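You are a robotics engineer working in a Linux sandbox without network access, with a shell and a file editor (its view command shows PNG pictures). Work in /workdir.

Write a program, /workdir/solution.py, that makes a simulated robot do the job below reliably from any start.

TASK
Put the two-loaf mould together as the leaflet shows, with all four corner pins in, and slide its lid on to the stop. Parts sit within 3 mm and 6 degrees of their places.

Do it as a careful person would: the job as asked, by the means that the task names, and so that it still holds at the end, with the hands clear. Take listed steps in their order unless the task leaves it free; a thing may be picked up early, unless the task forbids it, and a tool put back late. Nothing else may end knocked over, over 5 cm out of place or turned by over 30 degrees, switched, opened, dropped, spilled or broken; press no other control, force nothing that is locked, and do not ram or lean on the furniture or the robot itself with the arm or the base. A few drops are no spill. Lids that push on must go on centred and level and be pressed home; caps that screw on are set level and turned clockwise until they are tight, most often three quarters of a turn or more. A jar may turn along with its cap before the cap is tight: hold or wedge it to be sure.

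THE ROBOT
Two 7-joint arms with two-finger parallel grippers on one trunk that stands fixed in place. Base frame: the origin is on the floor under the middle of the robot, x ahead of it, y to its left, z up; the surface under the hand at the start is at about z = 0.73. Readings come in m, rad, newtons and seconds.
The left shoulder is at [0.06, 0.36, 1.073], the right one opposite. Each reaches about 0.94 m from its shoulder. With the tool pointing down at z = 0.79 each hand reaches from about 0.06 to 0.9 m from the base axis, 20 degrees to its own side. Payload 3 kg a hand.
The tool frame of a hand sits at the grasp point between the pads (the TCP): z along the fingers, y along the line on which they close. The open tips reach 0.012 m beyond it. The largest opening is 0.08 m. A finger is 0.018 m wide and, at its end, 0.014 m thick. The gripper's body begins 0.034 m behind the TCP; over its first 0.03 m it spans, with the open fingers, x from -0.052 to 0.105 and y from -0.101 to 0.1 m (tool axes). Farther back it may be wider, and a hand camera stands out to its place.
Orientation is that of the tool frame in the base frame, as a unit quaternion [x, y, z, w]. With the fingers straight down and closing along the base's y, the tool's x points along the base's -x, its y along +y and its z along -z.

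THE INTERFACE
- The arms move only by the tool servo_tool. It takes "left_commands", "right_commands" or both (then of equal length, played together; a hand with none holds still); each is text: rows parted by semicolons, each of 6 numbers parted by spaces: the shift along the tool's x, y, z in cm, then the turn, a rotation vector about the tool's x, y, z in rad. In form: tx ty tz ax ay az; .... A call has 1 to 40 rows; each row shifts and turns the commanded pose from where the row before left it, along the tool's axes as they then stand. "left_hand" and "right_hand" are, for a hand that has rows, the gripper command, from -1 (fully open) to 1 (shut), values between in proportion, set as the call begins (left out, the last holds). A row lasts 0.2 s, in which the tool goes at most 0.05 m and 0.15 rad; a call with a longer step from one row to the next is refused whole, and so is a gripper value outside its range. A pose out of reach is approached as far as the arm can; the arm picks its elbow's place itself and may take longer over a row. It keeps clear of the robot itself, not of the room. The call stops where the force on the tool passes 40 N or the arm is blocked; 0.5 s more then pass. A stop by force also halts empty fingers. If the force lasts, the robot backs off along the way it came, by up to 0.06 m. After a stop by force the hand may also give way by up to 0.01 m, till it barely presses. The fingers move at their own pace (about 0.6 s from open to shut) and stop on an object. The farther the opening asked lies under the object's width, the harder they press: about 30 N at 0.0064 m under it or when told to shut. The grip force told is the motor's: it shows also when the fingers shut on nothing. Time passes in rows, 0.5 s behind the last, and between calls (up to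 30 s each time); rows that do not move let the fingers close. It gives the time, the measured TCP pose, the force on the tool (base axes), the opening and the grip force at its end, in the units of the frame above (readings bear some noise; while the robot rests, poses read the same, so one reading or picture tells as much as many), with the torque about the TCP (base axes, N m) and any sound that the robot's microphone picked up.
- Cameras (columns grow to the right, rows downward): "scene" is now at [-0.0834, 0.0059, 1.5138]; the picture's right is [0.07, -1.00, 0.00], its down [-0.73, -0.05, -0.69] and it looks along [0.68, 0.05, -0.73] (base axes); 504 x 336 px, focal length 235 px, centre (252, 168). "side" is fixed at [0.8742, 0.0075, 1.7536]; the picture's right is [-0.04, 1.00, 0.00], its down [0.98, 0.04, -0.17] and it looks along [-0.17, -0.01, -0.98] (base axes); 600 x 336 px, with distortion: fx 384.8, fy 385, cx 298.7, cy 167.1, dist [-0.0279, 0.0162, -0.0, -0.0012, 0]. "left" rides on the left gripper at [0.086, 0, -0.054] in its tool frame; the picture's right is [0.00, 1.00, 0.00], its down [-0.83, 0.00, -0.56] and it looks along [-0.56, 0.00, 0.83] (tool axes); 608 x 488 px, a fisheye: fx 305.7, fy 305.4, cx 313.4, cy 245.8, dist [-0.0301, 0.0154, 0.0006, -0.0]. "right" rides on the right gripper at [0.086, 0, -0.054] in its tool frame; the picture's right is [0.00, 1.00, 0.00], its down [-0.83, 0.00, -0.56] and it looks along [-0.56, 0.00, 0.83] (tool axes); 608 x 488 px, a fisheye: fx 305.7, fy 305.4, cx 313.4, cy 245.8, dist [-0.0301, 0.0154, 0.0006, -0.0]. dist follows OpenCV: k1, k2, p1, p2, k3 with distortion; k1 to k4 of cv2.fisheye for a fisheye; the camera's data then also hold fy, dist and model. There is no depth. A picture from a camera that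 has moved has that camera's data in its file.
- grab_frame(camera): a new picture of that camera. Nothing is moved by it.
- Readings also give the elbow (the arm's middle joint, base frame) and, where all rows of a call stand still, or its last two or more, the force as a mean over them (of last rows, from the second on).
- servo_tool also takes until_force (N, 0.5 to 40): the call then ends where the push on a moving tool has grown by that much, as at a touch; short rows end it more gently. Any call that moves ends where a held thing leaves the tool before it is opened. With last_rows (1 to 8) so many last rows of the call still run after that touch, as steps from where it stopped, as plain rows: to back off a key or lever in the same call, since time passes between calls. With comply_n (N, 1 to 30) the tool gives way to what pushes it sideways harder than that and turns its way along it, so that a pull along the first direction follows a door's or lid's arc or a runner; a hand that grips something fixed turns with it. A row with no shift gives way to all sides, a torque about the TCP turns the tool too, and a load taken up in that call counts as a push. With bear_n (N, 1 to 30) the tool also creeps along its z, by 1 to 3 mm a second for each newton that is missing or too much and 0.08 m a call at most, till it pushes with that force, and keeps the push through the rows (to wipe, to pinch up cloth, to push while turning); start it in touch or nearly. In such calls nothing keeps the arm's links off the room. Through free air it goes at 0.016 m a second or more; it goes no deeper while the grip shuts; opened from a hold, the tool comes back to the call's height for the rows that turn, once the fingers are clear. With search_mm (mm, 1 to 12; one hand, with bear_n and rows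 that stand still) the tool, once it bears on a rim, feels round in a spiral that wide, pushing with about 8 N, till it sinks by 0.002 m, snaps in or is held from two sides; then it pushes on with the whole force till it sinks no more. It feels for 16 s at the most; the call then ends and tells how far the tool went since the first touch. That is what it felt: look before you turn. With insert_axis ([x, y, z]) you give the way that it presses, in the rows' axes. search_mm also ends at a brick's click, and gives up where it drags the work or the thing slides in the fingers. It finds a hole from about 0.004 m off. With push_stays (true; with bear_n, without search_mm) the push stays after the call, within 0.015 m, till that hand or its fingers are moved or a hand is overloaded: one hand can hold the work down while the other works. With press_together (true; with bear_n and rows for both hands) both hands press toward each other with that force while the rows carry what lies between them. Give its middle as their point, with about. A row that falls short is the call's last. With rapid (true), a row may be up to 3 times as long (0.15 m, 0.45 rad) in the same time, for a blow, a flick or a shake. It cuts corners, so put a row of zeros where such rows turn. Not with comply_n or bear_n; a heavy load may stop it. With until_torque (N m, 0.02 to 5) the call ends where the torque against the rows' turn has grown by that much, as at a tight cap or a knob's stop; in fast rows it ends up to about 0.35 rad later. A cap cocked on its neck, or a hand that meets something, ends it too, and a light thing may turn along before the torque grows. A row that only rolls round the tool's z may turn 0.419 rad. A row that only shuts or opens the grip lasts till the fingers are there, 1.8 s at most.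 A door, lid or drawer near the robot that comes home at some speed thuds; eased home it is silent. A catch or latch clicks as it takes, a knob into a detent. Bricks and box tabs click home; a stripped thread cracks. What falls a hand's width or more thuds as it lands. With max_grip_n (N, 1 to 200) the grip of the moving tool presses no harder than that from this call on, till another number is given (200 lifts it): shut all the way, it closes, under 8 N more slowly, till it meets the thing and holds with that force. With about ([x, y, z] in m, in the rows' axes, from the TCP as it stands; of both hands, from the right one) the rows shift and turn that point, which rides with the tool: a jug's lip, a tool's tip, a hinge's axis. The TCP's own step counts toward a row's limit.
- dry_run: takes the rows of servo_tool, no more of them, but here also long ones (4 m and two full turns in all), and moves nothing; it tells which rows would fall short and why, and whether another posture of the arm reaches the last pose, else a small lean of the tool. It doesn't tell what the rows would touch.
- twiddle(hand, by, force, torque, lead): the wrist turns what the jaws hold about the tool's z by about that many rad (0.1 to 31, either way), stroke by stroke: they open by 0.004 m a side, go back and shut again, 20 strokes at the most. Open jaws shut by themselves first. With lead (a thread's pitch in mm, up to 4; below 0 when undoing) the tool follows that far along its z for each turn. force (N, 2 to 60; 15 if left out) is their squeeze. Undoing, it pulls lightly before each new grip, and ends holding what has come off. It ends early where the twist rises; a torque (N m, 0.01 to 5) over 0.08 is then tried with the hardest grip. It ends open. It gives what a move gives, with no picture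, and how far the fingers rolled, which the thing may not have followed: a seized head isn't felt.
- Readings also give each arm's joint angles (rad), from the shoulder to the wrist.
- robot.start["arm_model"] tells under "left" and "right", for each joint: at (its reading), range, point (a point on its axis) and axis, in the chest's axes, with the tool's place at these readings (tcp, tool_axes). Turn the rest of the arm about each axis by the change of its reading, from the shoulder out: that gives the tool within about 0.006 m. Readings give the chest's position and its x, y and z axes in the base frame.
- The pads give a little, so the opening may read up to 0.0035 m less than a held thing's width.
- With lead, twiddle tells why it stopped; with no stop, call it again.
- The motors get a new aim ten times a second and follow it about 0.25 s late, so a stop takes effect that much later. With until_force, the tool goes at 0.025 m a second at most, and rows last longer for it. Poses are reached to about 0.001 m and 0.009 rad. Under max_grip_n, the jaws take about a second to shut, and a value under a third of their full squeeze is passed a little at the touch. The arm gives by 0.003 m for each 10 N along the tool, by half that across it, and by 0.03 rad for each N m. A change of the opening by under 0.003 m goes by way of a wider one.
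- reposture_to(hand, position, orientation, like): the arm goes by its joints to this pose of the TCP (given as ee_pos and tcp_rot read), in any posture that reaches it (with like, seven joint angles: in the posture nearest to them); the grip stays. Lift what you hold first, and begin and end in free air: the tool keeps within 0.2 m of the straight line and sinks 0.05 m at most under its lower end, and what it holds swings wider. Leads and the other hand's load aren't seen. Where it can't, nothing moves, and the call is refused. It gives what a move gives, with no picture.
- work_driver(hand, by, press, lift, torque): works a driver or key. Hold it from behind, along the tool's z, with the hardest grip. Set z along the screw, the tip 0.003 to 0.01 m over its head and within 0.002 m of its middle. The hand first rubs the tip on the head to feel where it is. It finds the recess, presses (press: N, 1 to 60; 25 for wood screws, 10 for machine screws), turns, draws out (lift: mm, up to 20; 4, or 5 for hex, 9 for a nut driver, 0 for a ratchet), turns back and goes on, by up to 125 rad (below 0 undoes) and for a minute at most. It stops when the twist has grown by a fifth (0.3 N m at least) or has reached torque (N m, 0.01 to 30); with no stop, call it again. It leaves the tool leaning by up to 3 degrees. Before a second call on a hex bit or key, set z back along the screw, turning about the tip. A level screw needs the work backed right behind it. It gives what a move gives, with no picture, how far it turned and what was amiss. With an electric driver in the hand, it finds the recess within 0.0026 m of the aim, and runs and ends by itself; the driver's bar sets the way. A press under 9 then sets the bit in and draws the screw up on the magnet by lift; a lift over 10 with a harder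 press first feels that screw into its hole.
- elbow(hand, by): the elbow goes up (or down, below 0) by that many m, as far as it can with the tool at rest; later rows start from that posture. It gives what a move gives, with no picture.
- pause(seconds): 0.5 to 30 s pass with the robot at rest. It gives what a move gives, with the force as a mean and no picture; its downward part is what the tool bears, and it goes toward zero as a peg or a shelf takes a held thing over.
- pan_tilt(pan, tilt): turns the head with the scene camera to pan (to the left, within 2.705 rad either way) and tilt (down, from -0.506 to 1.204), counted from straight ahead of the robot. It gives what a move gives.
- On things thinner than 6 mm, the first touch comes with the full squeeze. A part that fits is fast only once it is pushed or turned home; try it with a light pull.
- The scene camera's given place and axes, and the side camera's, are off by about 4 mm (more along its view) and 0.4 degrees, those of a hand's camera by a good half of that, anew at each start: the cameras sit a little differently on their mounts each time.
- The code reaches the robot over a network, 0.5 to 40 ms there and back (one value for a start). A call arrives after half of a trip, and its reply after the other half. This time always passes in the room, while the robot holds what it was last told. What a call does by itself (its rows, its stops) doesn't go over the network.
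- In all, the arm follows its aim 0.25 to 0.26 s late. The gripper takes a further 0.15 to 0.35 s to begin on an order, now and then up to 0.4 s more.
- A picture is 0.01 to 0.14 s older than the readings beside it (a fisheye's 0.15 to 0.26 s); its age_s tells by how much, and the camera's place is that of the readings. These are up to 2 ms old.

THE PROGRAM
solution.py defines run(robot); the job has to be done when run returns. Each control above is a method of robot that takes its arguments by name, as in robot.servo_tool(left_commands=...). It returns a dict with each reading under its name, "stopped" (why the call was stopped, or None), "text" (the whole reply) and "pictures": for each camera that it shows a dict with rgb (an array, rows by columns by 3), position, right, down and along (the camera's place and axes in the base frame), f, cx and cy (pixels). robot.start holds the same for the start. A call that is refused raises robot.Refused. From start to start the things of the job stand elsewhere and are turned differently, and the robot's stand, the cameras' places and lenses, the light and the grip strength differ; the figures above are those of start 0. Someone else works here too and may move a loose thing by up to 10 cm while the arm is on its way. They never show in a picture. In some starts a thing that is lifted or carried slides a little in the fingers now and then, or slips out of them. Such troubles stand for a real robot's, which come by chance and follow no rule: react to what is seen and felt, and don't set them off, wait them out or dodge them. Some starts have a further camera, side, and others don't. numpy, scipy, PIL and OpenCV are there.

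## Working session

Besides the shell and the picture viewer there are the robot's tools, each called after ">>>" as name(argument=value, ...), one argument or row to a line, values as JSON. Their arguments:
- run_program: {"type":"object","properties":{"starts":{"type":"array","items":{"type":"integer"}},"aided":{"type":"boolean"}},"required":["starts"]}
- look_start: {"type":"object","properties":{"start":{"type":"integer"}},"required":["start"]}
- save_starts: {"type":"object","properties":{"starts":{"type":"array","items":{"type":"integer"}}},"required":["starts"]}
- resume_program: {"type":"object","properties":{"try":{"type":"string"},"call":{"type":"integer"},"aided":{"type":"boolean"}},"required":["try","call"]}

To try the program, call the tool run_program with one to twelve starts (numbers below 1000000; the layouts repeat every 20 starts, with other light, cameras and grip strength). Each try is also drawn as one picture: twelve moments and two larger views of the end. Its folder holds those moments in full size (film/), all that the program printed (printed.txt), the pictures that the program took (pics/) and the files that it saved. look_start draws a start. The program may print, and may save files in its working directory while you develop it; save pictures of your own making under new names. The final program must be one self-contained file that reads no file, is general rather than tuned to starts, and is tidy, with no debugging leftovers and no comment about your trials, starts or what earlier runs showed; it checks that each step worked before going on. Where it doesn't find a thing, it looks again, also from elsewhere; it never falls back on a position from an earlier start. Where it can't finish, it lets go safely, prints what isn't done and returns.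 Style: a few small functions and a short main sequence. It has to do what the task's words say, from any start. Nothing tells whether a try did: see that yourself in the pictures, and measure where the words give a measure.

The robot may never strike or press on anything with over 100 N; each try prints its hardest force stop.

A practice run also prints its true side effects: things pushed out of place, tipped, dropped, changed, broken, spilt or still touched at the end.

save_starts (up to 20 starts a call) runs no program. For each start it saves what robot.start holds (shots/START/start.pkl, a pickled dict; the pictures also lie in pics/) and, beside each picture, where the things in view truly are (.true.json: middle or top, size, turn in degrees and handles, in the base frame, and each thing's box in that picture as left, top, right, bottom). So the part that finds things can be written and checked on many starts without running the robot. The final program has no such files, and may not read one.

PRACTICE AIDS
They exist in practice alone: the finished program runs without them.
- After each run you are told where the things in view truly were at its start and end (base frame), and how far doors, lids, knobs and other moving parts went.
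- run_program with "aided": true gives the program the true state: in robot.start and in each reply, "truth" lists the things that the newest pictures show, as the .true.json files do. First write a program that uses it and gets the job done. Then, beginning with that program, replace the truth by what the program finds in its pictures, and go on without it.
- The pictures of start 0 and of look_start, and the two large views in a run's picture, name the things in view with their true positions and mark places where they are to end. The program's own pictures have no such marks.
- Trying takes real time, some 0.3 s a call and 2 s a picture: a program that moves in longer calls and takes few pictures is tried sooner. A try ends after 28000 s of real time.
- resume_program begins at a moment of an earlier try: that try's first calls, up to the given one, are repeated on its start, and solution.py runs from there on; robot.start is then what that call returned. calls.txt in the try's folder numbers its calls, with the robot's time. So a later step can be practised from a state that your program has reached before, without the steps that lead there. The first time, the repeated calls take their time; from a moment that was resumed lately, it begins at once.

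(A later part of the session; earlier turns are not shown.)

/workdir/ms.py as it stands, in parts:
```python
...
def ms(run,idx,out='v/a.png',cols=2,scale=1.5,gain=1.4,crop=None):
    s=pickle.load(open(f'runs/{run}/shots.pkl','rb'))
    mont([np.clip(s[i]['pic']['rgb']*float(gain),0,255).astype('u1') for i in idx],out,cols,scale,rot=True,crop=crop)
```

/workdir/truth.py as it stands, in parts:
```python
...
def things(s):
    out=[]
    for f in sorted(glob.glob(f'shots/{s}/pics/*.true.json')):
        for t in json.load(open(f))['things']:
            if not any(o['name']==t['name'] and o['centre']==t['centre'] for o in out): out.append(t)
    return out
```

```bash
cd /workdir; cat src/c_vision.py src/d_rig.py
```

```text
# ---------------------------------------------------------------- pictures

class Body:
    """A thing with its pose: in the room, or in the frame of the hand that carries it."""

    def __init__(self, name, shape=None, pose=None):
        self.name, self.shape, self.pose, self.hand = name, shape, pose, None

    def place(self, tools):
        return self.pose if self.hand is None else tools[self.hand] @ self.pose


def hand_boxes(opening):
    """The gripper in its upright frame: body, front block, wrist and fingers; the camera comes last."""
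    gap = opening / 2
    return np.array([box(-33, 33, -103, 103, 34, 100), box(30, 53, -16, 16, 36, 80), box(-50, 50, -50, 50, 100, 260)]
                    + [box(-10, 10, s * (gap - 1), s * (gap + 16), -13, 10) for s in BOTH]
                    + [box(-12, 12, s * (gap + 8), s * (gap + 28), 10, 36) for s in BOTH]
                    + [box(-106, -30, -14, 14, 42, 85)], float)


def blocked(boxes, eye, points):
    """Whether the boxes hide the points from the eye."""
    with np.errstate(divide='ignore', invalid='ignore'):
        t = (boxes[None] - eye) / (points - eye)[:, None, None]
    near, far = t.min(2).max(2), t.max(2).min(2)
    return ((near < far) & (far > 0) & (near < 1)).any(1)


class View:
    """A picture of a hand camera, with the state of the hands when it was taken."""

    def __init__(self, hand, picture, mount, tools, openings):
        self.hand, self.mount, self.tools, self.openings = hand, mount, tools, openings
        self.nominal = frame(*np.array(picture['position']) * 1000)
        self.nominal[:3, :3] = Rotation.from_matrix(
            np.column_stack([picture[k] for k in ('right', 'down', 'along')])).as_matrix()
        self.focal = np.array([picture['f'], picture['fy']])
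        self.centre = np.array([picture['cx'], picture['cy']])
        self.dist = picture['dist']
        self.rgb = cv2.GaussianBlur(picture['rgb'].astype(np.float32), (0, 0), 0.7)

    @property
    def pose(self):
        return self.nominal @ self.mount.pose

    def project(self, points):
        q = carry(inv(self.pose), points)
        radius = np.hypot(q[..., 0], q[..., 1]) + 1e-9
        angle = np.arctan2(radius, q[..., 2])
        bent = angle * np.polyval([*self.dist[::-1], 1], angle ** 2)
        return q[..., :2] * (bent / radius)[..., None] * self.focal + self.centre

    def framed(self, pixels):
        size = np.array(self.rgb.shape[1::-1])
        return (((pixels > 5) & (pixels < size - 6)).all(-1)
                & (np.linalg.norm((pixels - self.centre) / self.focal, axis=-1) < 1.02))

    def sample(self, pixels):
        flat = pixels.reshape(len(pixels), -1, 2).astype(np.float32)
        return cv2.remap(self.rgb, flat, None, cv2.INTER_CUBIC).reshape(*pixels.shape[:-1], 3)

    def sees(self, points, bodies):
        """Which points lie in the picture, above the table and hidden by no body or hand."""
        eye = self.pose[:3, 3]
        solids = [(b.place(self.tools), b.shape.boxes) for b in bodies if b.pose is not None]
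        solids += [(self.tools[h], hand_boxes(self.openings[h])[:-1 if h == self.hand else None]) for h in HANDS]
        seen = self.framed(self.project(points)) & (points[:, 2] > TABLE - 1)
        for pose, boxes in solids:
            seen[seen] = ~blocked(boxes, carry(inv(pose), eye), carry(inv(pose), points[seen]))
        return seen

    def edges(self, body, bodies):
        """The body's edge samples that this picture shows."""
        pose, edges = body.place(self.tools), body.shape.edges
        sight = carry(inv(pose), self.pose[:3, 3]) - edges[:, 0]
        sight /= np.linalg.norm(sight, axis=1)[:, None]
        faces = np.einsum('nki,ni->nk', edges[:, 2:4], sight)
        smooth = abs((edges[:, 2] * edges[:, 3]).sum(1) - 0.9) < 0.09
        facing = np.where(smooth, faces.prod(1) < 0, faces.max(1) > 0.05)
        across = abs((edges[:, 1] * sight).sum(1)) < 0.97
        lifted = edges[:, 0] + 0.2 * (edges[:, 2] + edges[:, 3]) + 0.8 * edges[:, 4].any(1)[:, None] * UP
        return edges[facing & across & self.sees(carry(pose, lifted), bodies)]

    def crossings(self, pose, edges):
        """Pixels of edge samples, their normals in the picture, and whether those point to a dark side."""
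        pixels = self.project(carry(pose, edges[:, 0]))
        along = self.project(carry(pose, edges[:, 0] + 0.1 * edges[:, 1])) - pixels
        normals = along[:, ::-1] * (-1, 1) / (np.linalg.norm(along, axis=1)[:, None] + 1e-9)
        dark = np.sign(((self.project(carry(pose, edges[:, 0] + 0.1 * edges[:, 4])) - pixels) * normals).sum(1))
        return pixels, normals * np.where(dark < 0, -1, 1)[:, None], dark != 0

    def contrast(self, pixels, normals, dark, reach):
        """Offsets along the normals, and the picture's edge strength at each of them."""
        offsets = np.arange(-reach - 1, reach + 1.01, 0.5)
        line = pixels[:, None] + offsets[:, None] * normals[:, None]
        along = normals[:, None, ::-1] * (1, -1)
        colours = sum(self.sample(line + k * along) for k in (-1, 0, 1)) / 3
        drop = colours[:, :-2] - colours[:, 2:]
        strength = np.where(dark[:, None], np.maximum(drop.mean(2), 0), np.sqrt((drop ** 2).mean(2)))
        return offsets[1:-1], strength

    def match(self, pose, edges, reach):
        """For each edge sample the picture's edge nearby: its pixel, the normal and a weight."""
        pixels, normals, dark = self.crossings(pose, edges)
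        offsets, strength = self.contrast(pixels, normals, dark, reach)
        before, here, after = strength[:, :-2], strength[:, 1:-1], strength[:, 2:]
        merit = np.sqrt(here) * ((here >= before) & (here > after)) / (1 + (offsets[1:-1] / reach) ** 2)
        best = np.arange(len(pixels)), merit.argmax(1)
        before, here, after = before[best], here[best], after[best]
        fine = 0.25 * (after - before) / np.maximum(2 * here - before - after, 1e-6)
        weight = np.clip((here - 1.5) / 5, 0, 1) * (merit[best] > 0)
        return pixels + (offsets[1:-1][best[1]] + np.clip(fine, -0.3, 0.3))[:, None] * normals, normals, weight


def fit(views, targets, bodies, slack, reaches=(5, 3, 2, 2)):
    """Moves the bodies (or camera mounts) in slack, each within its six tolerances, till the targets' edges
    lie on the pictures' edges. Returns the share of edge samples that then agree."""
    free = [(body, axis, value) for body, values in slack.items() for axis, value in enumerate(values) if value]
    origin = {body: body.pose for body in slack}
    firmness = np.array([1 / value for _, _, value in free])
    x = np.zeros(len(free))

    def misses(x):
        steps = {body: np.zeros(6) for body in slack}
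        for (body, axis, _), value in zip(free, x):
            steps[body][axis] = value
        for body in slack:
            body.pose = origin[body] @ twist(steps[body])
        return np.concatenate([((view.project(carry(body.place(view.tools), edges[:, 0])) - pixels) * normals).sum(1)
                               for view, body, edges, pixels, normals, _ in matches])

    for reach in reaches:
        shown = [(view, body, view.edges(body, bodies)) for view in views for body in targets]
        matches = [(view, body, edges, *view.match(body.place(view.tools), edges, reach))
                   for view, body, edges in shown if len(edges)]
        if not matches:
            return 0.0
        weight = np.concatenate([match[-1] for match in matches])
        miss = misses(x)
        slope = np.array([(misses(x + 0.01 * e) - miss) / 0.01 for e in np.eye(len(x))]).reshape(len(x), len(miss)).T
        step = np.zeros(len(x))
        for scale in reach * np.array([1, 0.5, 0.35, 0.25, 0.25, 0.25]):
            trust = slope.T * weight / (1 + ((miss + slope @ step) / scale) ** 2) ** 2
            step = np.linalg.solve(trust @ slope + np.diag(firmness ** 2), -trust @ miss - firmness ** 2 * x)
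        x = x + step
        miss = misses(x)
    return float(((abs(miss) < 1) & (weight > 0.1)).sum() / max(len(miss), 30))


# ---------------------------------------------------------------- the robot

FLIP = np.diag([-1.0, 1.0, -1.0, 1.0])       # from a hand's upright frame (z up, camera at -x) to its tool frame
WRIST_MIDDLE = {'left': -70, 'right': 60}    # the yaw in the middle of each wrist's range
STILL = '0 0 0 0 0 0'


def hand_at(x, y, z, yaw=0.0, lean=0.0):
    return frame(x, y, z, yaw, -lean)


def coordinates(hand, pose):
    yaw, pitch, roll = Rotation.from_matrix(pose[:3, :3]).as_euler('ZYX', degrees=True)
    return np.r_[pose[:3, 3], WRIST_MIDDLE[hand] + wrap(yaw - WRIST_MIDDLE[hand]), pitch, roll]


class Rig:
    """The robot: moves its hands to poses, keeps the readings and takes pictures."""

    def __init__(self, robot):
        self.robot, self.state = robot, robot.start
        self.aim = self.tools()
        self.mounts = {hand: Body('camera', pose=np.eye(4)) for hand in HANDS}
        self.settled = True

    def tool(self, hand):
        pose = frame(*np.array(self.state[hand + '_ee_pos']) * 1000)
        pose[:3, :3] = Rotation.from_quat(self.state[hand + '_tcp_rot']).as_matrix()
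        return pose @ FLIP

    def tools(self):
        return {hand: self.tool(hand) for hand in HANDS}

    def opening(self, hand):
        return self.state[hand + '_width'] * 1000

    def force(self, hand):
        return np.array(self.state[hand + '_wrist_force'])

    def settle(self):
        if not self.settled:
            self.state, self.settled = self.robot.pause(seconds=0.9), True

    def look(self, hand):
        self.settle()
        picture = self.robot.grab_frame(camera=hand)['pictures'][hand]
        return View(hand, picture, self.mounts[hand], self.tools(), {h: self.opening(h) for h in HANDS})

    def move(self, hand, *goals, step=35.0, opening=None, rest=0, **options):
        """Leads the aim through the goals in rows of at most step mm. False if the robot stopped on the way."""
        path = [self.aim[hand]]
        for goal in goals:
            start, end = coordinates(hand, path[-1]), coordinates(hand, goal)
            count = int(max(np.linalg.norm((end - start)[:3]) / step, np.linalg.norm((end - start)[3:]) / 7)) + 1
            path += [frame(*c) for c in np.linspace(start, end, count + 1)[1:]]
        path += [path[-1]] * rest
        if opening is not None:
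            options[hand + '_hand'] = 1 - opening / 40
        self.settled = False
        for first in range(0, len(path) - 1, 40):
            piece = path[first:first + 41]
            rows = [untwist(FLIP @ inv(a) @ b @ FLIP) * np.repeat([0.1, np.pi / 180], 3) for a, b in zip(piece, piece[1:])]
            options[hand + '_commands'] = ';'.join(' '.join(f'{v:.5f}' for v in row) for row in rows)
            self.state = self.robot.servo_tool(**options)
            self.aim[hand] = piece[-1]
            if self.state['stopped']:
                self.aim[hand] = self.nearest_on(hand, piece)
                return False
        return True

    def nearest_on(self, hand, path):
        """The pose of the path that the hand got to."""
        rows = [coordinates(hand, pose) for pose in path]
        fine = np.concatenate([np.linspace(a, b, 100) for a, b in zip(rows, rows[1:])])
        return frame(*fine[np.linalg.norm(fine - coordinates(hand, self.tool(hand)), axis=1).argmin()])

    def grip(self, hand, opening, **options):
        return self.move(hand, opening=opening, rest=6, **options)
```

```bash
cd /workdir; cat hooks.py dev.py exp.py truth.py mont.py ms.py vis0.py
```

```text
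# ---- dev-only logging
import pickle as _pk, os as _os
_SHOTS=[]
def _wrap():
    mv,lk=Rig.move,Rig.look
    def move(s,h,*g,**k):
        ok=mv(s,h,*g,**k);r=s.state
        c=coordinates(h,s.tool(h));e=c-coordinates(h,g[-1] if g else s.aim[h])
        f=lambda a,n=1:' '.join(f'{v:.{n}f}' for v in a)
        snd=[l for l in r['text'].split('\n') if 'sound' in l or 'hear' in l]
        print(f"  #{_N[0]} t{r['t']:.0f} {h[0]} [{f(c)}] e[{f(e[:3])}|{f(e[3:])}] F[{f(s.force(h))}] T[{f(r[h+'_wrist_torque'],2)}] w{s.opening(h):.1f}",(r['stopped'] or '')[:90],*snd)
        return ok
    def look(s,h):
        s.settle();rb=s.robot;got={}
        class P:
            def __getattr__(_,n): return getattr(rb,n)
            def grab_frame(_,**k): got['r']=rb.grab_frame(**k);return got['r']
        s.robot=P()
        try: v=lk(s,h)
        finally: s.robot=rb
        v.index=len(_SHOTS);v.truth=got['r'].get('truth')
        _SHOTS.append(dict(cam=h,call=_N[0],pic=got['r']['pictures'][h],truth=v.truth,mount=s.mounts[h].pose.copy(),r={k:x for k,x in s.state.items() if k not in('pictures','arm_model')}))
        print(f'  shot {v.index} {h}')
        return v
    Rig.move,Rig.look=move,look
_N=[0]
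class _Count:
    def __init__(s,r): s._r=r;s.start=r.start;s.Refused=r.Refused
    def __getattr__(s,n):
        f=getattr(s._r,n)
        def g(**k): _N[0]+=1;return f(**k)
        return g
_wrap()
_run=run
def run(robot):
    np.set_printoptions(precision=2,suppress=True,linewidth=170)
    try: _run(_Count(robot))
    finally:
        _pk.dump(_SHOTS,open('shots.pkl','wb'))
        print('\n'*3+'.'*2500)
import pickle,glob,sys,time
import numpy as np
np.set_printoptions(precision=2,suppress=True,linewidth=170)
for f in sorted(glob.glob('/workdir/src/*.py')): exec(compile(open(f).read(),f,'exec'))
from mont import mont
def tools_of(r):
    T={}
    for h in HANDS:
        T[h]=frame(*np.array(r[h+'_ee_pos'])*1000);T[h][:3,:3]=Rotation.from_quat(r[h+'_tcp_rot']).as_matrix()@np.diag([-1,1,-1])
    return T,{h:r[h+'_width']*1000 for h in HANDS}
def load_views(run):
    S=pickle.load(open(f'/workdir/runs/{run}/shots.pkl','rb'))
    M={h:Body(h,None,np.eye(4)) for h in HANDS}
    return S,M,[View(s['cam'],s['pic'],M[s['cam']],*tools_of(s['r'])) if s['cam'] in HANDS else None for s in S]
def overlay(v,targets,bodies,scale=1.6,gain=1.8,mag=6):
    im=cv2.resize(np.clip(v.rgb*gain,0,255).astype('u1'),None,fx=scale,fy=scale,interpolation=cv2.INTER_CUBIC)
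    for b in targets:
        e=v.edges(b,bodies)
        if not len(e):continue
        P=b.place(v.tools);u=v.project(carry(P,e[:,0]));q,n,w=v.match(P,e,2)
        for a,c,k in zip(u,q,w):
            f=lambda p:tuple(((p+.5)*scale*16).astype(int).tolist())
            if k>0.1: cv2.line(im,f(a),f(a+(c-a)*mag),(255,0,0),1,cv2.LINE_AA,4)
            cv2.circle(im,f(a),14,(0,255,0) if k>0.1 else (255,0,255),-1,cv2.LINE_AA,4)
    return im
def desc(b): return np.r_[b.pose[:3,3],Rotation.from_matrix(b.pose[:3,:3]).as_euler('ZYX',degrees=True)]
def run(robot):
    g=Rig(robot);h='right'
    for c in [(740,-120,930,0,10),(790,-70,840,8,0),(780,-80,860,-60,0),(790,-100,840,60,0),(720,-120,880,98,10),(760,-100,860,180,0),(630,-140,830,90,10),(630,-110,850,0,0),(660,-280,860,0,10),(770,-280,860,90,0),(760,-280,850,0,0)]:
        g.move(h,hand_at(*c));g.look(h)
    g.move(h,hand_at(703,-278,850),opening=36);g.look(h)
    g.move(h,hand_at(703,-278,795),step=5,until_force=8);g.grip(h,0);g.look(h)
    g.move(h,hand_at(703,-278,880),step=10);g.look(h)
    g.move(h,hand_at(500,-100,1000,90))
    L='left'
    g.move(L,hand_at(500,100,1005,-90,56));g.move(L,hand_at(500,-30,1005,-90,56));g.look(L)
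    g.move(L,hand_at(500,250,1005,-90,20))
    g.move(h,hand_at(703,-278,880),hand_at(703,-278,836));g.move(h,hand_at(703,-278,792),step=4,until_force=8);g.grip(h,36);g.move(h,hand_at(703,-278,900),hand_at(500,-300,1000),opening=None)
    for c in [(700,60,950,0,10),(740,40,880,-45,10),(740,40,880,-80,0),(680,0,880,-180,0),(630,-70,830,-90,10),(720,60,880,60,0),(740,150,860,84,0),(660,200,860,-6,0),(800,200,860,-6,0),(800,200,860,-96,0),(780,200,860,-186,0)]:
        g.move(L,hand_at(*c));g.look(L)
    g.move(L,hand_at(500,250,1000))
    # draw the base by its slot
    B=frame(833.5,-65.9,746,8)
    g.move(h,B@hand_at(-30,0,80,0,15),opening=60)
    g.move(h,B@hand_at(-30,0,22,0,15))
    g.move(h,B@hand_at(-30,0,8,0,15),step=2,until_force=6);g.look(h)
    z=(inv(B)@g.tool(h))[2,3]
    for x in range(-33,-80,-4):
        g.move(h,B@hand_at(x,0,z-4,0,15),step=4)
    g.look(h)
    g.move(h,B@hand_at(-77,0,80,0,15))
import json,glob
def things(s):
    out=[]
    for f in sorted(glob.glob(f'shots/{s}/pics/*.true.json')):
        for t in json.load(open(f))['things']:
            if not any(o['name']==t['name'] and o['centre']==t['centre'] for o in out): out.append(t)
    return out
import sys
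from PIL import Image
def mont(files,out,cols=2,scale=1.5,rot=False,crop=None):
    ims=[Image.open(f).convert('RGB') if isinstance(f,str) else Image.fromarray(f) for f in files]
    if crop: ims=[i.crop(crop) for i in ims]
    if rot: ims=[i.rotate(180) for i in ims]
    ims=[i.resize((int(i.width*scale),int(i.height*scale)),Image.LANCZOS) for i in ims]
    w=max(i.width for i in ims);h=max(i.height for i in ims)
    W=Image.new('RGB',(w*cols,h*((len(ims)+cols-1)//cols)))
    for k,i in enumerate(ims): W.paste(i,((k%cols)*w,(k//cols)*h))
    W.save(out)
import pickle,sys,numpy as np
from mont import mont
def ms(run,idx,out='v/a.png',cols=2,scale=1.5,gain=1.4,crop=None):
    s=pickle.load(open(f'runs/{run}/shots.pkl','rb'))
    mont([np.clip(s[i]['pic']['rgb']*float(gain),0,255).astype('u1') for i in idx],out,cols,scale,rot=True,crop=crop)
import numpy as np, cv2, json, pickle
from PIL import Image, ImageDraw
def load(path):
    d=json.load(open(path+'.json')); d['rgb']=np.array(Image.open(path+'.png').convert('RGB')); return d
def proj(c,P):
    A=np.array([c['right'],c['down'],c['along']]); q=(np.asarray(P)-np.array(c['position']))@A.T
    if c.get('model')=='fisheye':
        r=np.hypot(q[...,0],q[...,1])+1e-12; th=np.arctan2(r,q[...,2]); k=c['dist']
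        d=th*(1+k[0]*th**2+k[1]*th**4+k[2]*th**6+k[3]*th**8)/r
        return np.stack([c['f']*d*q[...,0]+c['cx'],c['fy']*d*q[...,1]+c['cy']],-1)
    x=q[...,0]/q[...,2];y=q[...,1]/q[...,2]
    if 'dist' in c:
        k=c['dist'];r2=x*x+y*y;s=1+k[0]*r2+k[1]*r2*r2+k[4]*r2**3
        x,y=x*s+2*k[2]*x*y+k[3]*(r2+2*x*x),y*s+k[2]*(r2+2*y*y)+2*k[3]*x*y
    return np.stack([c['f']*x+c['cx'],c.get('fy',c['f'])*y+c['cy']],-1)
def ortho(c,o,u,v,ur,vr,s=4,gain=1.0,grid=10):
    """plane through o spanned by u (right), v (up); ranges in mm; s px per mm"""
    a=np.arange(ur[0],ur[1],1/s);b=np.arange(vr[1],vr[0],-1/s)
    P=np.array(o)+a[None,:,None]*np.array(u)/1000+b[:,None,None]*np.array(v)/1000
    m=proj(c,P).astype('f4')
    im=cv2.remap(c['rgb'],m[...,0],m[...,1],cv2.INTER_CUBIC)
    im=np.clip(im.astype('f4')*gain,0,255).astype('u1')
    I=Image.fromarray(im);D=ImageDraw.Draw(I)
    if grid:
        for x in range(int(np.ceil(ur[0]/grid))*grid,int(ur[1]),grid):
            D.text(((x-ur[0])*s+1,0),str(x),fill=(255,255,0))
            for y in range(int(np.ceil(vr[0]/grid))*grid,int(vr[1]),grid):
                X,Y=(x-ur[0])*s,(vr[1]-y)*s
                D.line([X-2,Y,X+2,Y],fill=(0,255,0));D.line([X,Y-2,X,Y+2],fill=(0,255,0))
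        for y in range(int(np.ceil(vr[0]/grid))*grid,int(vr[1]),grid): D.text((0,(vr[1]-y)*s-10),str(y),fill=(255,255,0))
    return np.array(I)
def ax(deg): a=np.radians(deg); return np.array([np.cos(a),np.sin(a),0]),np.array([-np.sin(a),np.cos(a),0])
```

View /workdir/start0/pics/000_scene.png

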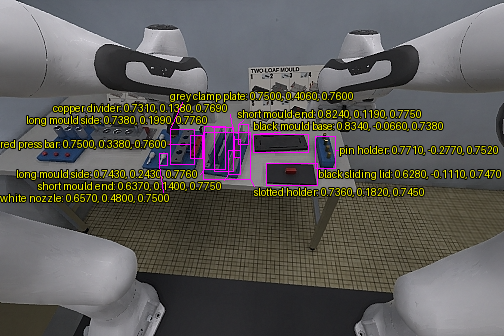

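```bash
cd /workdir; ls v | head -100; cat runs/007_start0/printed.txt | cut -c1-200 | head -90; python3 -c "
from truth import things
for t in things(0): print(t)
"; cat t.py surv.py
```

```text
a.png
b.png
c.png
s0_left.png
s0_right.png
s0_scene.png
s0_side.png
sides0.png
sides1.png
  #1 t2 r [739.2 -119.9 930.7 -0.1 -9.5 -0.1] e[-0.8 0.1 0.7|-0.1 0.5 -0.1] F[-0.5 0.7 0.4] T[0.01 0.02 0.00] w80.1 
  shot 0 right
  #4 t5 r [790.0 -69.4 841.4 7.8 -0.0 0.2] e[0.0 0.6 1.4|-0.2 -0.0 0.2] F[1.1 0.5 0.2] T[-0.04 0.04 0.00] w80.1 
  shot 1 right
  #7 t9 r [779.9 -80.2 859.9 -60.2 0.3 -0.0] e[-0.1 -0.2 -0.1|-0.2 0.3 -0.0] F[0.3 -0.3 0.0] T[0.01 0.01 0.00] w80.1 
  shot 2 right
  #10 t14 r [790.2 -99.8 839.9 60.2 0.0 0.0] e[0.2 0.2 -0.1|0.2 0.0 0.0] F[-1.2 -0.5 -0.8] T[-0.01 0.00 -0.01] w80.1 
  shot 3 right
  #13 t18 r [719.4 -119.7 879.5 98.2 -10.1 -0.1] e[-0.6 0.3 -0.5|0.2 -0.1 -0.1] F[-0.1 -0.4 -0.6] T[0.03 -0.03 -0.01] w80.1 
  shot 4 right
  #16 t22 r [760.0 -99.8 860.0 180.3 -0.0 0.2] e[0.0 0.2 0.0|0.3 -0.0 0.2] F[0.0 0.1 0.5] T[-0.03 0.03 -0.04] w80.1 
  shot 5 right
  #19 t27 r [630.0 -140.4 830.4 89.7 -10.2 0.2] e[0.0 -0.4 0.4|-0.3 -0.2 0.2] F[-0.2 -0.1 0.5] T[0.04 0.02 -0.01] w80.1 
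  shot 6 right
  #22 t31 r [630.9 -111.1 849.8 0.0 0.0 0.1] e[0.9 -1.1 -0.2|0.0 0.0 0.1] F[0.5 0.3 -0.1] T[0.01 0.00 0.02] w80.1 
  shot 7 right
  #25 t34 r [660.7 -279.4 860.7 -0.0 -9.8 0.2] e[0.7 0.6 0.7|-0.0 0.2 0.2] F[0.0 0.2 -0.5] T[-0.03 0.00 -0.04] w80.1 
  shot 8 right
  #28 t39 r [769.8 -280.6 859.9 90.2 0.1 0.2] e[-0.2 -0.6 -0.1|0.2 0.1 0.2] F[-0.5 0.3 0.7] T[-0.03 -0.05 0.02] w80.1 
  shot 9 right
  #31 t44 r [759.9 -280.2 849.5 0.2 -0.1 -0.1] e[-0.1 -0.2 -0.5|0.2 -0.1 -0.1] F[0.6 0.1 -0.1] T[-0.04 -0.03 -0.01] w80.1 
  shot 10 right
  #34 t47 r [703.7 -277.7 849.1 0.3 0.1 -0.2] e[0.7 0.3 -0.9|0.3 0.1 -0.2] F[0.3 0.8 -0.2] T[0.01 0.00 0.00] w36.7 
  shot 11 right
  #37 t51 r [703.1 -278.3 794.9 0.3 0.1 -0.2] e[0.1 -0.3 -0.1|0.3 0.1 -0.2] F[0.6 -0.6 -0.6] T[-0.05 0.00 -0.01] w36.7 
  #38 t53 r [703.0 -278.3 794.8 0.3 0.1 -0.2] e[0.0 -0.3 -0.2|0.3 0.1 -0.2] F[0.5 0.3 0.4] T[-0.03 -0.04 -0.01] w15.6 
  shot 12 right
  #41 t57 r [703.0 -279.1 879.4 0.3 0.2 -0.2] e[0.0 -1.1 -0.6|0.3 0.2 -0.2] F[1.3 -0.6 -0.4] T[0.02 0.00 0.00] w15.6 
  shot 13 right
  #44 t62 r [500.4 -100.8 999.0 90.0 0.1 -0.1] e[0.4 -0.8 -1.0|-0.0 0.1 -0.1] F[-0.3 0.2 -1.6] T[0.00 0.05 -0.03] w15.6 
  #45 t65 l [499.8 100.5 1005.2 -89.9 -56.0 -0.1] e[-0.2 0.5 0.2|0.1 0.0 -0.1] F[0.8 0.4 -0.7] T[-0.02 0.05 -0.03] w79.8 
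  #46 t67 l [500.0 -29.6 1004.8 -89.9 -55.9 0.1] e[0.0 0.4 -0.2|0.1 0.1 0.1] F[-0.1 0.9 -0.7] T[-0.01 0.01 0.01] w79.8 
  shot 14 left
  #49 t70 l [500.7 250.0 1006.5 -89.9 -20.1 0.2] e[0.7 0.0 1.5|0.1 -0.1 0.2] F[0.6 -0.1 0.0] T[0.02 -0.01 0.00] w79.8 
  #50 t74 r [703.3 -277.9 835.3 0.2 0.2 0.0] e[0.3 0.1 -0.7|0.2 0.2 0.0] F[-0.5 0.0 -0.3] T[0.00 0.03 0.02] w15.6 
  #51 t77 r [703.0 -278.1 794.6 0.3 0.2 0.0] e[0.0 -0.1 2.6|0.3 0.2 0.0] F[-0.2 0.4 0.6] T[0.02 -0.01 -0.01] w15.6 stopped in row 12 (right hand): the force on the tool changed by as much as was asked
  #52 t80 r [703.0 -278.1 794.6 0.3 0.2 0.0] e[0.0 -0.1 0.0|0.3 0.2 0.0] F[1.2 0.2 0.0] T[0.00 -0.02 0.00] w36.4 
  #53 t82 r [500.5 -299.9 999.6 0.3 0.1 0.1] e[0.5 0.1 -0.4|0.3 0.1 0.1] F[0.6 0.5 -0.3] T[0.01 0.04 0.02] w36.4 
  #54 t86 l [701.7 60.3 951.2 0.5 -10.1 -0.2] e[1.7 0.3 1.2|0.5 -0.1 -0.2] F[-0.5 0.4 -0.3] T[0.00 -0.02 -0.01] w79.8 
  shot 15 left
  #57 t89 l [741.5 40.0 882.1 -44.8 -10.1 0.1] e[1.5 0.0 2.1|0.2 -0.1 0.1] F[0.2 -0.4 -0.6] T[-0.04 0.00 -0.01] w79.8 
  shot 16 left
  #60 t92 l [741.2 40.4 881.5 -79.8 -0.2 -0.1] e[1.2 0.4 1.5|0.2 -0.2 -0.1] F[-0.2 1.4 -0.3] T[0.00 0.03 -0.03] w79.8 
  shot 17 left
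  #63 t97 l [681.5 0.8 882.1 -179.8 0.3 -0.1] e[1.5 0.8 2.1|0.2 0.3 -0.1] F[-0.3 0.5 -0.7] T[0.02 0.01 -0.01] w79.8 
  shot 18 left
  #66 t102 l [631.8 -69.4 831.8 -89.9 -10.1 0.2] e[1.8 0.6 1.8|0.1 -0.1 0.2] F[-0.4 0.6 -0.2] T[-0.01 0.01 -0.02] w79.8 
  shot 19 left
  #69 t108 l [721.1 61.0 882.3 60.1 -0.1 -0.2] e[1.1 1.0 2.3|0.1 -0.1 -0.2] F[-0.8 0.7 -0.2] T[-0.02 -0.02 0.01] w79.8 
  shot 20 left
  #72 t111 l [741.5 150.3 861.9 84.2 0.1 -0.2] e[1.5 0.3 1.9|0.2 0.1 -0.2] F[-0.3 -0.3 -0.1] T[0.06 -0.01 0.01] w79.8 
  shot 21 left
  #75 t116 l [661.4 200.1 861.4 -5.8 -0.2 -0.1] e[1.4 0.1 1.4|0.2 -0.2 -0.1] F[0.1 -0.3 -0.4] T[-0.01 0.03 0.02] w79.8 
  shot 22 left
  #78 t119 l [800.1 200.9 861.8 -5.6 -0.1 0.0] e[0.1 0.9 1.8|0.4 -0.1 0.0] F[-0.3 -0.2 0.3] T[0.00 0.01 0.00] w79.8 
  shot 23 left
  #81 t123 l [800.0 200.4 862.0 -95.9 0.2 0.1] e[0.0 0.4 2.0|0.1 0.2 0.1] F[-0.1 0.0 0.1] T[-0.01 0.00 0.00] w79.8 
  shot 24 left
  #84 t128 l [781.4 200.1 862.2 -185.8 -0.0 -0.1] e[1.4 0.1 2.2|0.2 -0.0 -0.1] F[0.5 -0.5 0.4] T[0.01 0.00 0.00] w79.8 
  shot 25 left
  #87 t135 l [499.9 249.3 1001.5 0.6 -0.5 0.1] e[-0.1 -0.7 1.5|0.6 -0.5 0.1] F[0.3 0.7 -0.2] T[-0.04 -0.02 -0.01] w79.8 
  #88 t138 r [803.8 -69.2 825.9 8.1 -14.9 -0.0] e[0.0 0.9 -0.1|0.1 0.1 -0.0] F[0.4 -0.3 0.7] T[-0.01 0.03 0.02] w60.4 
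  #89 t139 r [803.5 -69.0 769.2 8.1 -15.1 0.1] e[-0.3 1.1 1.2|0.1 -0.1 0.1] F[0.1 0.2 0.3] T[0.00 0.05 0.01] w60.4 
  #90 t141 r [803.0 -69.6 760.2 8.1 -15.0 -0.0] e[-0.8 0.5 6.2|0.1 0.0 -0.0] F[-0.6 -0.1 0.7] T[-0.01 -0.01 0.00] w60.4 stopped in row 8 (right hand): the force on the tool changed by as much as was a
  shot 26 right
  #93 t144 r [801.3 -69.6 760.3 8.1 -15.3 -0.0] e[0.5 0.9 4.1|0.1 -0.3 -0.0] F[2.8 -0.5 4.8] T[-0.08 -0.02 0.06] w60.4 
  #94 t144 r [797.2 -69.9 759.7 8.2 -15.3 -0.1] e[0.3 1.1 3.5|0.2 -0.3 -0.1] F[2.5 0.5 3.1] T[-0.17 -0.10 0.06] w60.4 
  #95 t145 r [793.0 -70.5 758.9 8.1 -15.1 -0.1] e[0.1 1.1 2.7|0.1 -0.1 -0.1] F[1.2 -0.1 3.0] T[-0.08 0.00 0.02] w60.6 
  #96 t146 r [790.1 -71.3 758.7 8.0 -15.4 -0.0] e[1.2 0.9 2.5|-0.0 -0.4 -0.0] F[5.6 -0.5 3.8] T[-0.02 -0.08 0.00] w60.5 
  #97 t147 r [786.7 -71.7 758.8 8.1 -15.3 -0.0] e[1.7 1.0 2.6|0.1 -0.3 -0.0] F[5.0 0.4 3.9] T[-0.03 -0.05 -0.02] w60.5 
  #98 t148 r [782.2 -72.5 758.6 8.1 -15.4 0.1] e[1.2 0.8 2.4|0.1 -0.4 0.1] F[5.1 0.0 3.0] T[-0.04 -0.04 0.00] w60.4 
  #99 t149 r [779.2 -72.7 758.7 8.1 -15.4 0.1] e[2.1 1.1 2.5|0.1 -0.4 0.1] F[4.9 0.4 2.7] T[-0.04 -0.08 -0.04] w60.4 
  #100 t149 r [774.3 -73.9 758.5 8.1 -15.3 -0.0] e[1.2 0.5 2.3|0.1 -0.3 -0.0] F[5.4 0.3 3.0] T[0.03 -0.06 -0.02] w60.4 
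  #101 t150 r [770.8 -74.3 758.6 8.1 -15.4 0.1] e[1.7 0.6 2.4|0.1 -0.4 0.1] F[4.2 0.5 3.4] T[-0.05 -0.08 0.00] w60.4 
  #102 t151 r [767.5 -74.6 758.5 8.1 -15.4 0.1] e[2.3 0.9 2.3|0.1 -0.4 0.1] F[4.5 1.2 3.4] T[0.01 -0.08 0.00] w60.6 
  #103 t152 r [762.9 -75.7 758.7 8.1 -15.3 -0.0] e[1.7 0.4 2.5|0.1 -0.3 -0.0] F[5.3 0.2 3.4] T[0.01 -0.03 0.02] w60.5 
  #104 t153 r [758.5 -76.1 758.7 8.1 -15.4 0.1] e[1.3 0.5 2.5|0.1 -0.4 0.1] F[4.3 -0.1 4.0] T[-0.06 -0.02 0.03] w60.5 
  shot 27 right
  #107 t155 r [756.2 -76.0 826.3 8.1 -15.0 0.1] e[-1.0 0.6 0.3|0.1 0.0 0.1] F[0.7 0.7 0.0] T[-0.01 0.02 -0.03] w60.5 



........................................................................................................................................................................................................
{'name': 'black mould base', 'centre': [0.834, -0.066, 0.738], 'size': [0.262, 0.112, 0.016], 'yaw': -82.0, 'tilt': 0, 'foot_top_z': [0.73, 0.746], 'box': [101, 282, 224, 345]}
{'name': 'black sliding lid', 'centre': [0.628, -0.111, 0.747], 'size': [0.215, 0.115, 0.034], 'yaw': -88.0, 'tilt': 0, 'foot_top_z': [0.73, 0.764], 'box': [55, 190, 167, 259]}
{'name': 'long mould side', 'centre': [0.738, 0.199, 0.776], 'size': [0.256, 0.028, 0.08], 'yaw': -6.0, 'tilt': 0, 'foot_top_z': [0.735, 0.816], 'box': [266, 217, 297, 357]}
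{'name': 'short mould end', 'centre': [0.637, 0.14, 0.775], 'size': [0.083, 0.03, 0.08], 'yaw': -6.0, 'tilt': 0, 'foot_top_z': [0.735, 0.816], 'box': [221, 210, 248, 287]}
{'name': 'long mould side', 'centre': [0.743, 0.243, 0.776], 'size': [0.256, 0.028, 0.08], 'yaw': -6.0, 'tilt': 0, 'foot_top_z': [0.735, 0.816], 'box': [293, 221, 327, 359]}
{'name': 'short mould end', 'centre': [0.824, 0.119, 0.775], 'size': [0.083, 0.03, 0.08], 'yaw': -6.0, 'tilt': 0, 'foot_top_z': [0.735, 0.816], 'box': [230, 305, 252, 364]}
{'name': 'copper divider', 'centre': [0.731, 0.138, 0.769], 'size': [0.082, 0.004, 0.068], 'yaw': -6.0, 'tilt': 0, 'foot_top_z': [0.735, 0.803], 'box': [235, 267, 247, 326]}
{'name': 'brass corner pin', 'centre': [0.703, -0.278, 0.771], 'size': [0.016, 0.016, 0.068], 'yaw': -89.0, 'tilt': 0, 'foot_top_z': [0.737, 0.805], 'box': [44, 269, 57, 285]}
{'name': 'brass corner pin', 'centre': [0.748, -0.277, 0.771], 'size': [0.016, 0.016, 0.068], 'yaw': -89.0, 'tilt': 0, 'foot_top_z': [0.737, 0.805], 'box': [53, 285, 67, 302]}
{'name': 'brass corner pin', 'centre': [0.793, -0.276, 0.771], 'size': [0.016, 0.016, 0.068], 'yaw': -89.0, 'tilt': 0, 'foot_top_z': [0.737, 0.805], 'box': [62, 301, 76, 318]}
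{'name': 'brass corner pin', 'centre': [0.838, -0.275, 0.771], 'size': [0.016, 0.016, 0.068], 'yaw': -89.0, 'tilt': 0, 'foot_top_z': [0.737, 0.805], 'box': [72, 315, 85, 332]}
{'name': 'pin holder', 'centre': [0.771, -0.277, 0.752], 'size': [0.18, 0.06, 0.045], 'yaw': 1.0, 'tilt': 0, 'foot_top_z': [0.73, 0.775], 'box': [42, 251, 103, 328]}
{'name': 'red press bar', 'centre': [0.75, 0.338, 0.76], 'size': [0.15, 0.026, 0.012], 'yaw': 0.0, 'tilt': 0, 'foot_top_z': [0.754, 0.766], 'box': [354, 259, 379, 329]}
{'name': 'slotted holder', 'centre': [0.736, 0.182, 0.745], 'size': [0.29, 0.155, 0.03], 'yaw': -6.0, 'tilt': 0, 'foot_top_z': [0.73, 0.76], 'box': [221, 196, 330, 342]}
{'name': 'white nozzle', 'centre': [0.657, 0.48, 0.75], 'size': [0.022, 0.022, 0.07], 'yaw': -90.0, 'tilt': 90, 'foot_top_z': [0.739, 0.761], 'box': [445, 227, 464, 267]}
{'name': 'grey clamp plate', 'centre': [0.75, 0.406, 0.76], 'size': [0.236, 0.05, 0.012], 'yaw': 0.0, 'tilt': 0, 'foot_top_z': [0.754, 0.766], 'box': [381, 234, 434, 343]}
from dev import *
S,M,V=load_views('006_start0')
P,MM=pickle.load(open('s0fit.pkl','rb'))
B=[Body(n,s,P[n]) for n,s in dict(base=BASE,lid=LID,rack=RACK,e1=END,e2=END,d=DIVIDER).items()]
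for i,v in enumerate(V):
    keep=M[v.hand].pose=MM[v.hand]
    q=fit([v],B,B,{M[v.hand]:(3,3,3,1,1,1)},(3,2,2,2))
    print(i,round(q,2),'true-reported',untwist(inv(keep)@M[v.hand].pose),' rep',untwist(inv(V[1].nominal)@v.nominal),' mount',untwist(inv(inv(V[1].tools['right'])@V[1].nominal)@inv(v.tools['right'])@v.nominal))
from fit0 import *
from mont import mont
S=pickle.load(open('runs/005_start0/shots.pkl','rb'));x=np.load('cal_s0.npy')
def cam(i): return corrected(S[i]['pic'],x[4:10] if S[i]['cam']=='right' else x[10:16])
def tool(i,h): r=S[i]['r'];return np.array(r[h+'_ee_pos']),Rot.from_quat(r[h+'_tcp_rot']).as_matrix()
def view(i,h,o,u,v,ur,vr,s,g,grid=10):
    p,R=tool(i,h);return ortho(cam(i),p+R@np.array(o)/1000,R@u,R@v,ur,vr,s,g,grid)
if __name__=='__main__':
  mont([view(4,'right',(-107.5,0,0),(0,1,0),(0,0,-1),(-65,65),(-32,16),13,3,5),view(5,'right',(-107.5,0,0),(0,1,0),(0,0,-1),(-65,65),(-32,16),13,3,5),view(8,'right',(107.5,0,0),(0,1,0),(0,0,-1),(-65,65),(-32,16),13,3,5)],'v/a.png',1,1)
  mont([view(21,'left',(-41,0,0),(0,1,0),(0,0,-1),(-35,35),(-75,22),7,1.6,5),view(21,'left',(41,0,0),(0,1,0),(0,0,-1),(-35,35),(-75,22),7,1.6,5),view(25,'left',(128,0,0),(0,1,0),(0,0,-1),(-35,35),(-75,22),7,1.6,5),view(26,'left',(-78,0,0),(0,1,0),(0,0,-1),(-35,35),(-75,22),7,1.6,5)],'v/b.png',4,1)
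```

```bash
cd /workdir; python3 -c "
from ms import ms
ms('007_start0',[0,1,3,6,11,12,13,14,15,17,21,22],'v/a.png',cols=4,scale=0.8,gain=1.5)
"
```

```text
(no output)
```

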